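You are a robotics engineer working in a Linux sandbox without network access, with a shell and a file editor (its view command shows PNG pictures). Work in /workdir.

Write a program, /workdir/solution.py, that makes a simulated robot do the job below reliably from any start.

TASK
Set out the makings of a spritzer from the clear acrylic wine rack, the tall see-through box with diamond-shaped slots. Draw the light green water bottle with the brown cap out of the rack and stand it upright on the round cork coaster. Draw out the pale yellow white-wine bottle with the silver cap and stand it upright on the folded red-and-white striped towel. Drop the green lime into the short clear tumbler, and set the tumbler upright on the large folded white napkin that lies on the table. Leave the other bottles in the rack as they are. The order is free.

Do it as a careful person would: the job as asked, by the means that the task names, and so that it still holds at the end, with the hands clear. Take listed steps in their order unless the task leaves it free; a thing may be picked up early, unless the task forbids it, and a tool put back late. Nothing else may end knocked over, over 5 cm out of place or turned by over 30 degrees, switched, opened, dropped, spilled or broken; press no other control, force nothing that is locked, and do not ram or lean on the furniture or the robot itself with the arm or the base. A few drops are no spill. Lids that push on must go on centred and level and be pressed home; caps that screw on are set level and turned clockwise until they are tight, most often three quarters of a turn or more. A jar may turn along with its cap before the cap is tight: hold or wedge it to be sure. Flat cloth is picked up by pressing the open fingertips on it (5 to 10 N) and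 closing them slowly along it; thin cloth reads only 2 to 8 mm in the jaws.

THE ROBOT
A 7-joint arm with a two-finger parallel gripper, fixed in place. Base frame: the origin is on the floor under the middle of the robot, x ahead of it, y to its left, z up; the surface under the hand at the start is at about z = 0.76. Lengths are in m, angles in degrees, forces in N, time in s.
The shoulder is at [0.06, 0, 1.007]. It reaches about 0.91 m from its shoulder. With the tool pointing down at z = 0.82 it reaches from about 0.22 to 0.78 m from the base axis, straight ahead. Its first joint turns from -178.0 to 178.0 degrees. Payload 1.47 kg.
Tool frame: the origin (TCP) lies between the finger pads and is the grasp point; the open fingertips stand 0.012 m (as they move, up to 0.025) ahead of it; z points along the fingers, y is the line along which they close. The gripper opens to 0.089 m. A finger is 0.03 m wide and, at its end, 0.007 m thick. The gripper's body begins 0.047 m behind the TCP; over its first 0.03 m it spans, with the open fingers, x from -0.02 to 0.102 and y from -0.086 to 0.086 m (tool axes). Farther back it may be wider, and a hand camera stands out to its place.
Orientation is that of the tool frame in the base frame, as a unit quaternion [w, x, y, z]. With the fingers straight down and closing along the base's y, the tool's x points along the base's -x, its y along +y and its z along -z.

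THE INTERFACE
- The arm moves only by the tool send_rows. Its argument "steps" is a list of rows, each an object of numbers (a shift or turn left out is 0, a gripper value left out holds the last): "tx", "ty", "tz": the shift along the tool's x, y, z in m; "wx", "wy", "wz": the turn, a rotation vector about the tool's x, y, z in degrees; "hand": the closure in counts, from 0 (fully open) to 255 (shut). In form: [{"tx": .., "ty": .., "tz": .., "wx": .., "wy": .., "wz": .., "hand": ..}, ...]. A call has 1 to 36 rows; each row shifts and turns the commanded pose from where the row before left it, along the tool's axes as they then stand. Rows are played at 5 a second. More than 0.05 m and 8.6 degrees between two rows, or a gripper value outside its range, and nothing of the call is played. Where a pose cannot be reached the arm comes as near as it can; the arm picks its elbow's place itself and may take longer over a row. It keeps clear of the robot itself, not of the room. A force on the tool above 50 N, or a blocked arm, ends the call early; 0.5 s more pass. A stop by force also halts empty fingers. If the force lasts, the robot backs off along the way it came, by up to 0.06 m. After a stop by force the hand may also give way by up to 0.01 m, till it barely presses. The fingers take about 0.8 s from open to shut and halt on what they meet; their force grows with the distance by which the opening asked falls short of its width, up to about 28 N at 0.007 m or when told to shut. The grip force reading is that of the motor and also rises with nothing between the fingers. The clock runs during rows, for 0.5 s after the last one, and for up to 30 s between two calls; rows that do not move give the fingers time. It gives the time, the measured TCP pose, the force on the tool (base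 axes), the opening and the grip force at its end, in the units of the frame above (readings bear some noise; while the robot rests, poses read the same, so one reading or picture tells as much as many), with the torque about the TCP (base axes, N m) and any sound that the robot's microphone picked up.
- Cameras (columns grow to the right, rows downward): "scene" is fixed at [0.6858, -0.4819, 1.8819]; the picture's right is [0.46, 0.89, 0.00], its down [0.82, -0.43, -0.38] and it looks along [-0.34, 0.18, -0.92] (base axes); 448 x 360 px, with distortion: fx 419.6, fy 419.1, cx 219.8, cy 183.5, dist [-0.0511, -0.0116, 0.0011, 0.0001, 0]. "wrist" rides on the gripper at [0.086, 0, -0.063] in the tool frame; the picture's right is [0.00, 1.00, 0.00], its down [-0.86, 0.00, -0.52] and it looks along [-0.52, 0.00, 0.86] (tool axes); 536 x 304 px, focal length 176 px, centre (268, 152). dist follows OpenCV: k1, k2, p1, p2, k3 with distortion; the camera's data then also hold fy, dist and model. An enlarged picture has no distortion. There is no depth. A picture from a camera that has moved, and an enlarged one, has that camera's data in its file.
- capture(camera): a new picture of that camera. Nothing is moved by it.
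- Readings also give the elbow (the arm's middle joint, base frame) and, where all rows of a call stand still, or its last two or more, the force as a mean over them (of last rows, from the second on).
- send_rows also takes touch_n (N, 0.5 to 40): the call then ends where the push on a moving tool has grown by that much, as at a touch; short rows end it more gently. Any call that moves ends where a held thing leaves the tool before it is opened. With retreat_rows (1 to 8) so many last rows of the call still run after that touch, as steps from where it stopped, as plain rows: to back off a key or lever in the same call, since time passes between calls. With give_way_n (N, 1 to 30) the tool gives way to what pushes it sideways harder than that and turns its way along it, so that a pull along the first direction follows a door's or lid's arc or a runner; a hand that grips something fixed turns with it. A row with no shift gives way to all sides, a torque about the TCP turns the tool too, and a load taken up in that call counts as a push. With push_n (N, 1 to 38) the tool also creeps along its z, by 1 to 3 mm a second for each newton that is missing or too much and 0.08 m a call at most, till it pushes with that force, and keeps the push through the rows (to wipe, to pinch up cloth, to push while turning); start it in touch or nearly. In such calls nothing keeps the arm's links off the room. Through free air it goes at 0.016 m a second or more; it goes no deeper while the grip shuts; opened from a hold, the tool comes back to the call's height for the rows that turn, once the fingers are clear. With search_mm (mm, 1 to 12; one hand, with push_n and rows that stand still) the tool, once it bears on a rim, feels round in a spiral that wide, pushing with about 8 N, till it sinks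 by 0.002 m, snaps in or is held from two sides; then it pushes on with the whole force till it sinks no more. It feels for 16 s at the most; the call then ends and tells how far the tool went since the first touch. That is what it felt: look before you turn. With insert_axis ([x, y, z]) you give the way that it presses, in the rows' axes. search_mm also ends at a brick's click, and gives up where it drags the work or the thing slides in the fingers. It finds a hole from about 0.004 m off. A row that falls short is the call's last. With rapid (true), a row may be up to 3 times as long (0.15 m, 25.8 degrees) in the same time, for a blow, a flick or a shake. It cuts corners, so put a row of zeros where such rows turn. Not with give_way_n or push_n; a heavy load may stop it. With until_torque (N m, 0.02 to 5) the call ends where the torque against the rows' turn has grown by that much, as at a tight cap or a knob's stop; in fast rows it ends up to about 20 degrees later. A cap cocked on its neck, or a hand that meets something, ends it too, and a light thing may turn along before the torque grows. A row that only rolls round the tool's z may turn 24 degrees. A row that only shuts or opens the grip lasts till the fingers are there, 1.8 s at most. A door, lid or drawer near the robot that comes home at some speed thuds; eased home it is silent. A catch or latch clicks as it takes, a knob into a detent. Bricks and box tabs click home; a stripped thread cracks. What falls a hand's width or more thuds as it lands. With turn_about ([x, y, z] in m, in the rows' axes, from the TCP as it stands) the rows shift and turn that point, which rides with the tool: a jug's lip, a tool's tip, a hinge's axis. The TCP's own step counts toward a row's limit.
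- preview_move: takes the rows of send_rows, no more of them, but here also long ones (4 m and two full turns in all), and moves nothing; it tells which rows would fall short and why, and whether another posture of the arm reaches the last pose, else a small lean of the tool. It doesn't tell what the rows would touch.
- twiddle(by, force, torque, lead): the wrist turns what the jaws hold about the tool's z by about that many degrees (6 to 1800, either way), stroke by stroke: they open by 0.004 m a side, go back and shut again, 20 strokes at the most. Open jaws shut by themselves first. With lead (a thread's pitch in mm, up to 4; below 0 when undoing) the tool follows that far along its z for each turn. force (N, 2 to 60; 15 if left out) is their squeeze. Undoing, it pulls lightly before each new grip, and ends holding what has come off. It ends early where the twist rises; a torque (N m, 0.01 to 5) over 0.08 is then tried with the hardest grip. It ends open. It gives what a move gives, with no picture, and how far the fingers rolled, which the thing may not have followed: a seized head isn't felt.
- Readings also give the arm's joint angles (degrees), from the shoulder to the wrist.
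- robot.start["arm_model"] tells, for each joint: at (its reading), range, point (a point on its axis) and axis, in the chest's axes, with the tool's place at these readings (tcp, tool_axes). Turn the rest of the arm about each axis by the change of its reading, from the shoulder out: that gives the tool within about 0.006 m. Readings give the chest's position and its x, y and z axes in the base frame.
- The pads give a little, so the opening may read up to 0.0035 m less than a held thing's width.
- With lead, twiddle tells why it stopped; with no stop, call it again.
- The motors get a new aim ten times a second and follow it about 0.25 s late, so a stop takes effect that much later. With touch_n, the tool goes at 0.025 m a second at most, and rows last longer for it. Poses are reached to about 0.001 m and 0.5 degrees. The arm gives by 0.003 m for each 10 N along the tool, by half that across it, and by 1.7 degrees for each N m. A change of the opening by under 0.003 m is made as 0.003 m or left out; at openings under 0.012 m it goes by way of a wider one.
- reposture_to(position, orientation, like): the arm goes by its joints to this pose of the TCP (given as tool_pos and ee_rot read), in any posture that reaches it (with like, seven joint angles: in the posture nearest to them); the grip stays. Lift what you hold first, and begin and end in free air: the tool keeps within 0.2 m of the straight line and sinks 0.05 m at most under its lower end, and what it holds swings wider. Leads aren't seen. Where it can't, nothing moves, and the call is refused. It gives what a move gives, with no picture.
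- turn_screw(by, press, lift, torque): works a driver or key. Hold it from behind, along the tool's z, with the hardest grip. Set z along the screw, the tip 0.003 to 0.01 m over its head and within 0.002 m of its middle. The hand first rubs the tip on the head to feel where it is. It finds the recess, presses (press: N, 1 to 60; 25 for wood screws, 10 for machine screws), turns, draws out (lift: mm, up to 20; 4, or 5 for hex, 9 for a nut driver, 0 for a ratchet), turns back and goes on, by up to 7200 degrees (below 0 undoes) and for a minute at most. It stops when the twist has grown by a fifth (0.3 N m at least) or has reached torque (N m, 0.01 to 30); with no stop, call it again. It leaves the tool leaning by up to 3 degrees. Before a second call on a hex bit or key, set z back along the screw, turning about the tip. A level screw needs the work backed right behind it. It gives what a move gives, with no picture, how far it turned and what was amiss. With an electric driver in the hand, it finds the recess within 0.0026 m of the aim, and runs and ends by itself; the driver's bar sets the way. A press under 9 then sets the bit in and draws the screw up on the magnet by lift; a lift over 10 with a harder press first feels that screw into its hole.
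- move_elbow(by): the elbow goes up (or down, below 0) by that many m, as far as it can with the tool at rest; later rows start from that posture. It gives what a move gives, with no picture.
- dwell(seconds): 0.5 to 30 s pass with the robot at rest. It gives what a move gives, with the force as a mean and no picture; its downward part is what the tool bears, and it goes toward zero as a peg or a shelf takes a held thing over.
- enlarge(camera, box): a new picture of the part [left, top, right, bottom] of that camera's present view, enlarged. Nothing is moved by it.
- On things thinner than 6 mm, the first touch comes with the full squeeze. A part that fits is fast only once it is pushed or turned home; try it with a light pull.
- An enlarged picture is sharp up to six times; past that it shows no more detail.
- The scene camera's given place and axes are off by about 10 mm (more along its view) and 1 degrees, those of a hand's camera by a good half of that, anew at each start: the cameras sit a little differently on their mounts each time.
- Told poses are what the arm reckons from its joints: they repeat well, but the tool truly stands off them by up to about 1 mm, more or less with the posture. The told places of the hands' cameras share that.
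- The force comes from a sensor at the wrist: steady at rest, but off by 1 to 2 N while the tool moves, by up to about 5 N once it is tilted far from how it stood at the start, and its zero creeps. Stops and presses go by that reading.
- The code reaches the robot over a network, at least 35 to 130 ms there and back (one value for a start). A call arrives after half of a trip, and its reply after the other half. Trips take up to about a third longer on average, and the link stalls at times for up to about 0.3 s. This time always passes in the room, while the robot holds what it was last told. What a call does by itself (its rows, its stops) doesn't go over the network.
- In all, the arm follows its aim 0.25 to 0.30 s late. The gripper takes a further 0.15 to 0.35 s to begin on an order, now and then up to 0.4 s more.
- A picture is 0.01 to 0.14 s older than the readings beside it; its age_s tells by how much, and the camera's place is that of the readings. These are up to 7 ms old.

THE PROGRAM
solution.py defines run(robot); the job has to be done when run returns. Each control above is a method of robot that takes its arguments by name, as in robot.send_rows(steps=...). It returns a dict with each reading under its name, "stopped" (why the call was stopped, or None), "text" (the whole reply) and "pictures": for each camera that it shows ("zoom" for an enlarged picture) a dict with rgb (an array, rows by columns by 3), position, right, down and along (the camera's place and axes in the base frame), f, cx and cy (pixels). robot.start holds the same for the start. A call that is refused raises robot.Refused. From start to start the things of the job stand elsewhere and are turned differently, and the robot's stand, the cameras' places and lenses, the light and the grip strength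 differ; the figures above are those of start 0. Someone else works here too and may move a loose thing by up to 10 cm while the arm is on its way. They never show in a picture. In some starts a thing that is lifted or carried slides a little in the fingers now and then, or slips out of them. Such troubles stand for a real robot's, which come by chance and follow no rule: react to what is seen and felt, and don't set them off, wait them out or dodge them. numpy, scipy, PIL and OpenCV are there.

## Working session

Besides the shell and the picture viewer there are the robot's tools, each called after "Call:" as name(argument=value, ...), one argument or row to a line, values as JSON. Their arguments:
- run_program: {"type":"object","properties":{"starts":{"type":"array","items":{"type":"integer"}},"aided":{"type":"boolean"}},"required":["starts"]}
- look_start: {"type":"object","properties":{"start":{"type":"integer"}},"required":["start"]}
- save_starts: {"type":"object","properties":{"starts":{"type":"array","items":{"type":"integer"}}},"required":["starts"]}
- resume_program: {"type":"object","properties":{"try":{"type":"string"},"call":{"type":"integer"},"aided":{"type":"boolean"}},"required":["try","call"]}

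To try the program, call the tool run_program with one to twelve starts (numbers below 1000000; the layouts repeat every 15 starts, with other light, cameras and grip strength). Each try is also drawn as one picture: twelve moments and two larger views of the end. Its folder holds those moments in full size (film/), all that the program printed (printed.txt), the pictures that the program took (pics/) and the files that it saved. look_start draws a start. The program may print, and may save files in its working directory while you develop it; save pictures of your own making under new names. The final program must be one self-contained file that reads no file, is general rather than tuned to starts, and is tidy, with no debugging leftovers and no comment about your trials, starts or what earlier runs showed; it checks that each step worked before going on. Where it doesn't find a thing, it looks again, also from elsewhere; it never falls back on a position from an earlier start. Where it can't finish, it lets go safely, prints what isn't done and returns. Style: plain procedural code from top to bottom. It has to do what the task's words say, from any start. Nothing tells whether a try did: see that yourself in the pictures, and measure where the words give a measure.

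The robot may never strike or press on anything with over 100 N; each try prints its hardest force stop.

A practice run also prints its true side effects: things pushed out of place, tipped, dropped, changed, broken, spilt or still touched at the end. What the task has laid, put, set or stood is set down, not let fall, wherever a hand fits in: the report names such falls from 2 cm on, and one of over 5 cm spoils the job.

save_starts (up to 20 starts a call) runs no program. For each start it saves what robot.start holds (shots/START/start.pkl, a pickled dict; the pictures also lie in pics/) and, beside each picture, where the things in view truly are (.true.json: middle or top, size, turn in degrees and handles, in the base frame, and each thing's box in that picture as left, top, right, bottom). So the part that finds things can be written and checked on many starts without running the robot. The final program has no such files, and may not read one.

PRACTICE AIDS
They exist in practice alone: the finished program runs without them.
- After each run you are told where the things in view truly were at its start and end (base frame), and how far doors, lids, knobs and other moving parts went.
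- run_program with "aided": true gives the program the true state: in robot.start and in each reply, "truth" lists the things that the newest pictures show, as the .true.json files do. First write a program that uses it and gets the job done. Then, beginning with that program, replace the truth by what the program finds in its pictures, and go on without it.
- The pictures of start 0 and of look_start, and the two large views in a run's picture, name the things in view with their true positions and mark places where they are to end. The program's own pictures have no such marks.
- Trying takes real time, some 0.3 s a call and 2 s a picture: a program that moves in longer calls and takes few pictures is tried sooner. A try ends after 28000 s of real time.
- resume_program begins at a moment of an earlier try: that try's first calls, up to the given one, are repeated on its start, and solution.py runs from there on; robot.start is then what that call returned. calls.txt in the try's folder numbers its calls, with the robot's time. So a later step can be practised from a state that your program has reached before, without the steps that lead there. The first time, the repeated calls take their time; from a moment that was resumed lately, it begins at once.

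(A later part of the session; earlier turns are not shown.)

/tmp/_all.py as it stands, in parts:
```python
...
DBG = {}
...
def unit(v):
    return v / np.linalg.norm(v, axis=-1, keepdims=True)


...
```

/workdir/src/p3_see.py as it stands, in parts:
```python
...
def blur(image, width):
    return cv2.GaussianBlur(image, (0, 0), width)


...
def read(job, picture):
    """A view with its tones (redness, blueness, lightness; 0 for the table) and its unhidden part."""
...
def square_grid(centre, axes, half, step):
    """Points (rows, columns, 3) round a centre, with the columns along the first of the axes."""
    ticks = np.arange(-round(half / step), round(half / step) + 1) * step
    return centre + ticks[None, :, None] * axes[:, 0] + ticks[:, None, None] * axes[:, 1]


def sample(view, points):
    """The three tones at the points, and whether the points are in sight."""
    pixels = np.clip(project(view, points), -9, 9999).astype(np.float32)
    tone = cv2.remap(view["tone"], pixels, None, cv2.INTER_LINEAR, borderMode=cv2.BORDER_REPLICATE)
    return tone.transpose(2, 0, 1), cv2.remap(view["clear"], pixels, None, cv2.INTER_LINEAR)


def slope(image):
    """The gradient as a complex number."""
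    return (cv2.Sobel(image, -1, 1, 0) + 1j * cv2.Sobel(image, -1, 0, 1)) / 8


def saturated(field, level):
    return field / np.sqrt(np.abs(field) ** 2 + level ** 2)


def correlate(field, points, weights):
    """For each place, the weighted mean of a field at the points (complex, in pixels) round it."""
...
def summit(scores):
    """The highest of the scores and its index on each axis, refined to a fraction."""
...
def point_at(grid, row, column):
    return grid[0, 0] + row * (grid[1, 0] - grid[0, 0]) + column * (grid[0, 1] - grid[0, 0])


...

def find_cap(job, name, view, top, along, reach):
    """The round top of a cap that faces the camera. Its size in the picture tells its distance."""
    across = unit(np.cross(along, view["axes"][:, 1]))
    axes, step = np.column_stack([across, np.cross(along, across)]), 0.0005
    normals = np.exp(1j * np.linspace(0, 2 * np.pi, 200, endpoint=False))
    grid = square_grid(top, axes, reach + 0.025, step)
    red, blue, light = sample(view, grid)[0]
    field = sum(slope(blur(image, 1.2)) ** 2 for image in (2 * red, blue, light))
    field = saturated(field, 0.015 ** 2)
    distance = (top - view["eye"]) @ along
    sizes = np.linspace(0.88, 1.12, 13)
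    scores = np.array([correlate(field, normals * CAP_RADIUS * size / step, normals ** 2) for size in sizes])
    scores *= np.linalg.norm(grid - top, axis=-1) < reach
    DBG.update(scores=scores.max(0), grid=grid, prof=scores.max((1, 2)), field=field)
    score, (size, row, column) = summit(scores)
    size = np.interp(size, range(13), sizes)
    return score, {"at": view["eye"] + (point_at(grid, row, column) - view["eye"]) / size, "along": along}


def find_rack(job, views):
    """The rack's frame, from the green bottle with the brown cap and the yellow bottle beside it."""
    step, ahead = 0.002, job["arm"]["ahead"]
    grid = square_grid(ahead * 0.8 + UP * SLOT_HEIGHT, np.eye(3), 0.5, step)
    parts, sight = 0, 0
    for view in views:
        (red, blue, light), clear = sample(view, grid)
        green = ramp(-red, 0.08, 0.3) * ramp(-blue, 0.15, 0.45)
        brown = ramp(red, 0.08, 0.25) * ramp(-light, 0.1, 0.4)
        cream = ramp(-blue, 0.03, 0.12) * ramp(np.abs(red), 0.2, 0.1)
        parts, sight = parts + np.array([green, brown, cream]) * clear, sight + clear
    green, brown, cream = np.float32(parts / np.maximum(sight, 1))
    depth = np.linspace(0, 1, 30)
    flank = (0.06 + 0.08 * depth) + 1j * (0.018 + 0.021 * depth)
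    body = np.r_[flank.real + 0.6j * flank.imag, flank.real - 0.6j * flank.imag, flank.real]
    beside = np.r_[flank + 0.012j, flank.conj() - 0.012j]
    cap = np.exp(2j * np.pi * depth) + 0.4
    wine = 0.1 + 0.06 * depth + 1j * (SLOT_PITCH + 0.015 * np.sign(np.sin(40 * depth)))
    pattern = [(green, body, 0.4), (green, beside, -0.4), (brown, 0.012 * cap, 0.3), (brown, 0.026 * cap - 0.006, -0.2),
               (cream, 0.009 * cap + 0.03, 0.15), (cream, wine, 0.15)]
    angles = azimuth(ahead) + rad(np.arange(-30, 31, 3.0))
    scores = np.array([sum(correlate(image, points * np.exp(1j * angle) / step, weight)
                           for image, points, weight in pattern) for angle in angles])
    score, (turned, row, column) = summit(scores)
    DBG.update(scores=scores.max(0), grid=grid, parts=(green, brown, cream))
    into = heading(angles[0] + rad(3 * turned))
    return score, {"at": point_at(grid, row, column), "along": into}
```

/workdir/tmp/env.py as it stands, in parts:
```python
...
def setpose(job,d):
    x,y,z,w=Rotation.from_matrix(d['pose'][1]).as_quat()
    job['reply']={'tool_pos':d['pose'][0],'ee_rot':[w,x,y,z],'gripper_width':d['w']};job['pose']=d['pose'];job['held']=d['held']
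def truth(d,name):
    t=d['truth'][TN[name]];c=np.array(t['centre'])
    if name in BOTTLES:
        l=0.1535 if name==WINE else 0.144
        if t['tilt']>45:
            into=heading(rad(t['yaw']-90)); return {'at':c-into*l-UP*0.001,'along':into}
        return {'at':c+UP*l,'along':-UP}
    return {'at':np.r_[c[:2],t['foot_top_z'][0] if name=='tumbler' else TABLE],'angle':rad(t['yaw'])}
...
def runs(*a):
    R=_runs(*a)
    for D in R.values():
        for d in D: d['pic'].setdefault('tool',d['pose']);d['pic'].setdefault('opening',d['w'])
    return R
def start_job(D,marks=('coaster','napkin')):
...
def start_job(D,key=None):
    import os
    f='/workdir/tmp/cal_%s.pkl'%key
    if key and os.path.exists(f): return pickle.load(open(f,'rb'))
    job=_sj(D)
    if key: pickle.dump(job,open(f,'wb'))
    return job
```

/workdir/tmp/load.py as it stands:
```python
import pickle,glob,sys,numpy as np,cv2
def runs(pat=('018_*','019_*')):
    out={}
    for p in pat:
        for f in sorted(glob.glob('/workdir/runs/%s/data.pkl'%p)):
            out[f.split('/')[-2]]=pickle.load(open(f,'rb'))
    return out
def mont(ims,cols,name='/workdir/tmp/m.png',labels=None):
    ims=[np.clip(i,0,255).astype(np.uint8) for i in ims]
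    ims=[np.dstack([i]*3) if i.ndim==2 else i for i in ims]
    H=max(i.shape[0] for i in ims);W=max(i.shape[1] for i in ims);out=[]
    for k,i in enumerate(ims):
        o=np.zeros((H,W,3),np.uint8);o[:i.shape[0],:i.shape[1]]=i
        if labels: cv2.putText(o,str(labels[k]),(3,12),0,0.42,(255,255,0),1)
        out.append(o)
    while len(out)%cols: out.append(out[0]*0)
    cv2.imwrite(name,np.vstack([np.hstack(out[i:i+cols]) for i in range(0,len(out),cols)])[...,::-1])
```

View /workdir/tmp/m.png

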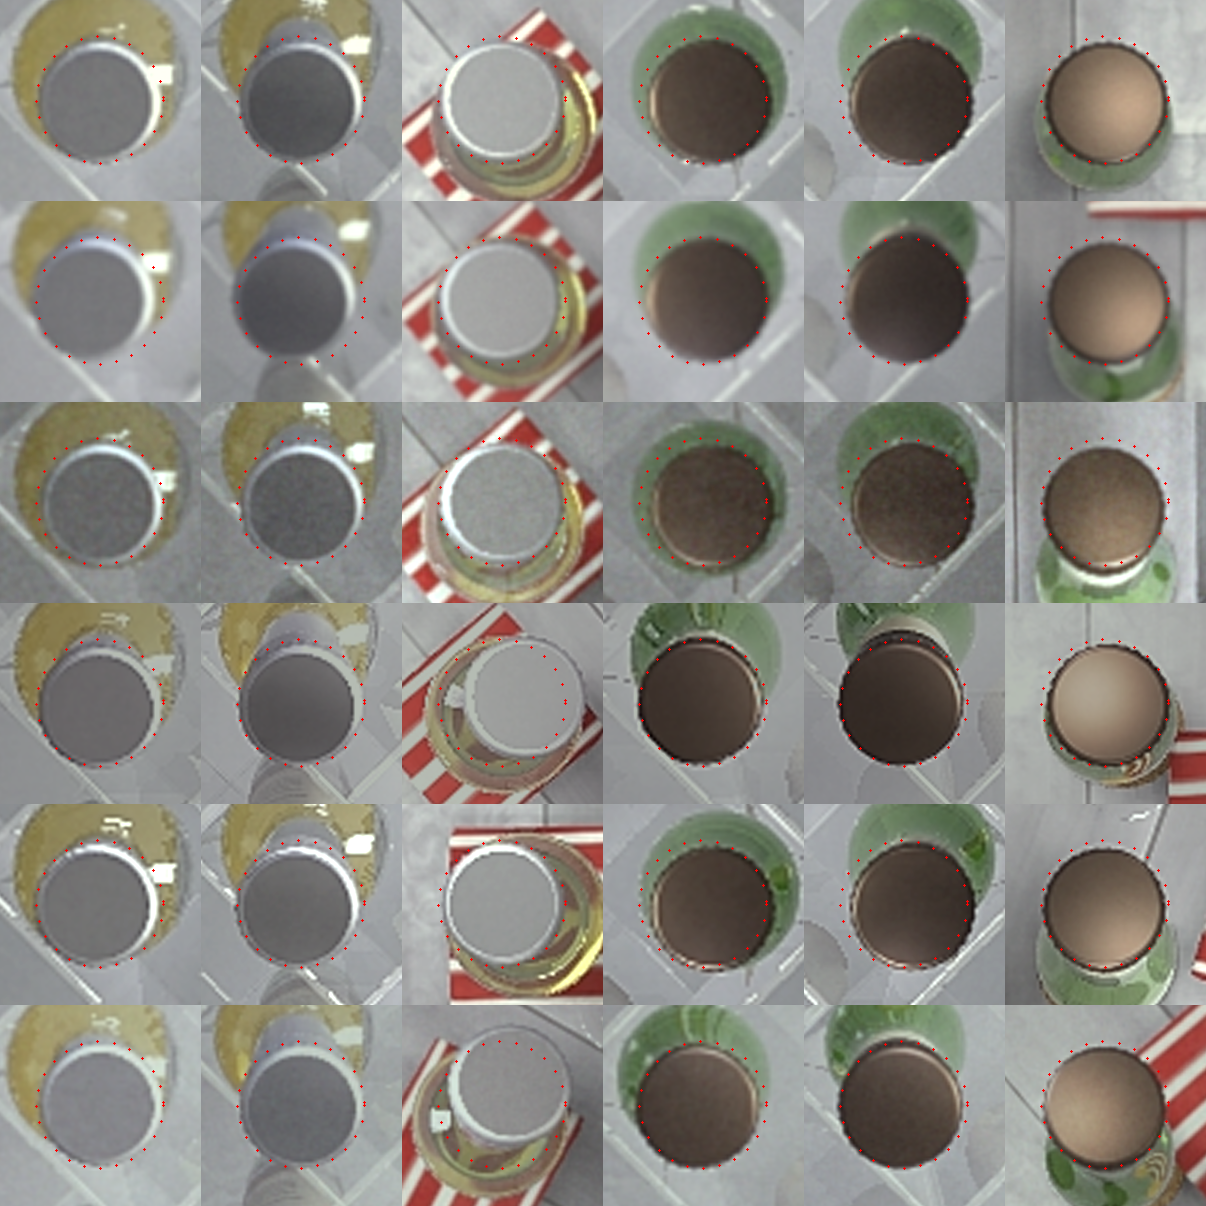

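```bash
cd /workdir; python3 - <<'E'
s=open('src/p3_see.py').read()
old=s[s.index('def find_cap'):s.index('def find_rack')]
new='''def find_cap(views, top, along, reach, depths):
    """Where the round top of a cap fits all the views: within reach sideways, and at one of the depths."""
    across = unit(np.cross(along, views[0]["axes"][:, 1]))
    axes, step = np.column_stack([across, np.cross(along, across)]), 0.0007
    normals = np.exp(1j * np.linspace(0, 2 * np.pi, 200, endpoint=False))
    ring = normals * np.tile([0.0138, 0.0154], 100) / step
    grid, scores = square_grid(top, axes, reach + 0.022, step), []
    for depth in depths:
        field = 0
        for view in views:
            red, blue, light = sample(view, grid + along * depth)[0]
            field = field + saturated(sum(slope(blur(image, 1)) ** 2 for image in (2 * red, blue, light)), 0.02 ** 2)
        scores.append(correlate(field / len(views), ring, normals ** 2))
    scores = np.array(scores) * (np.linalg.norm(grid - top, axis=-1) < reach)
    DBG.update(scores=scores.max(0), grid=grid, prof=scores.max((1, 2)), field=field)
    score, (depth, row, column) = summit(scores)
    return score, {"at": point_at(grid, row, column) + along * np.interp(depth, range(len(depths)), depths), "along": along}


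'''
s=s.replace(old,new)
open('src/p3_see.py','w').write(s)
E
cd tmp; cat > t_cap.py <<'E'
from env import *
R=runs()
for k,D in R.items():
    job=start_job(D,k);setpose(job,D[2]);job['seen']={};s=f"{k[4:]:8s}"
    V=[read(job,D[i]['pic']) for i in (3,5)];Z=[read(job,D[i]['pic']) for i in (4,6)]
    for n in BOTTLES:
        H=[read(job,d['pic']) for d in D if d['tag']=='again '+n]
        T=truth(D[6],n)
        for views in (V,V+H[:1],Z[1:]+H[:1]):
            sc,f=find_cap(views,T['at'],T['along'],0.015,np.linspace(-0.02,0.02,21))
            s+=f" | {sc:.2f} {((f['at']-T['at'])@job['rack'][1]*1000).round(0).astype(int)}"
    print(s)
E
python3 t_cap.py
```

```text
start0   | 0.65 [-4 -1  3] | 0.72 [ 0  0 -2] | 0.57 [-2  1 -1] | 0.82 [2 0 2] | 0.82 [ 4  0 -1] | 0.88 [ 3  0 -3]
start2   | 0.48 [0 1 3] | 0.58 [ 2  0 -1] | 0.63 [-4  1 -2] | 0.74 [2 1 1] | 0.75 [2 1 0] | 0.79 [ 1  1 -2]
start3   | 0.51 [0 0 2] | 0.57 [ 4  0 -3] | 0.72 [-2  2 -3] | 0.76 [ 2 -1  0] | 0.82 [ 2  0 -1] | 0.88 [ 2  0 -2]
start4   | 0.52 [1 0 1] | 0.62 [2 0 0] | 0.75 [-2  0 -1] | 0.74 [2 1 1] | 0.76 [ 4  1 -2] | 0.83 [ 2  0 -3]
start5   | 0.55 [-4  0  2] | 0.61 [-2 -1 -2] | 0.69 [-4  0 -2] | 0.79 [2 0 0] | 0.82 [ 2  1 -1] | 0.85 [ 0  0 -2]
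start10  | 0.64 [-4 -1  3] | 0.69 [-2  1 -1] | 0.63 [-3  0 -1] | 0.74 [ 0  0 -2] | 0.80 [ 1  0 -2] | 0.87 [ 1  1 -2]
start11  | 0.54 [0 1 3] | 0.60 [ 0  1 -2] | 0.63 [-2  1 -2] | 0.74 [ 1 -1 -1] | 0.80 [ 0 -1 -1] | 0.92 [ 0 -1 -2]
start12  | 0.50 [0 2 3] | 0.58 [-2  1 -1] | 0.57 [ 2  1 -1] | 0.71 [1 2 3] | 0.75 [ 1  0 -1] | 0.87 [ 0  0 -2]
start13  | 0.63 [0 1 4] | 0.60 [ 4  0 -1] | 0.63 [ 2  1 -1] | 0.75 [2 0 1] | 0.74 [ 4 -1 -1] | 0.82 [ 1 -1 -2]
start14  | 0.58 [-2 -1  0] | 0.62 [-1  0 -1] | 0.59 [16 -2 -1] | 0.77 [ 2 -1  2] | 0.76 [ 4 -1 -1] | 0.81 [ 2 -1 -2]
start16  | 0.63 [0 1 4] | 0.64 [ 0  0 -1] | 0.51 [-8  1 -1] | 0.76 [2 2 2] | 0.77 [4 1 0] | 0.83 [ 2  2 -1]
start6   | 0.61 [0 0 0] | 0.67 [ 2 -1 -2] | 0.72 [ 0 -1 -1] | 0.79 [0 1 0] | 0.84 [-1  0 -2] | 0.90 [ 0  0 -3]
start7   | 0.66 [-2  0  1] | 0.71 [ 0 -1 -1] | 0.73 [-1  0 -1] | 0.79 [0 1 1] | 0.82 [ 2  0 -2] | 0.86 [-1  0 -2]
start8   | 0.68 [0 1 1] | 0.71 [ 2  0 -1] | 0.74 [ 0  0 -2] | 0.79 [0 2 1] | 0.82 [ 2  1 -1] | 0.87 [-1  0 -2]
start9   | 0.58 [-4  0  5] | 0.61 [ 1 -1 -1] | 0.69 [-2  0  0] | 0.75 [ 0 -1  0] | 0.77 [ 1 -1  0] | 0.85 [ 0  0 -2]
```

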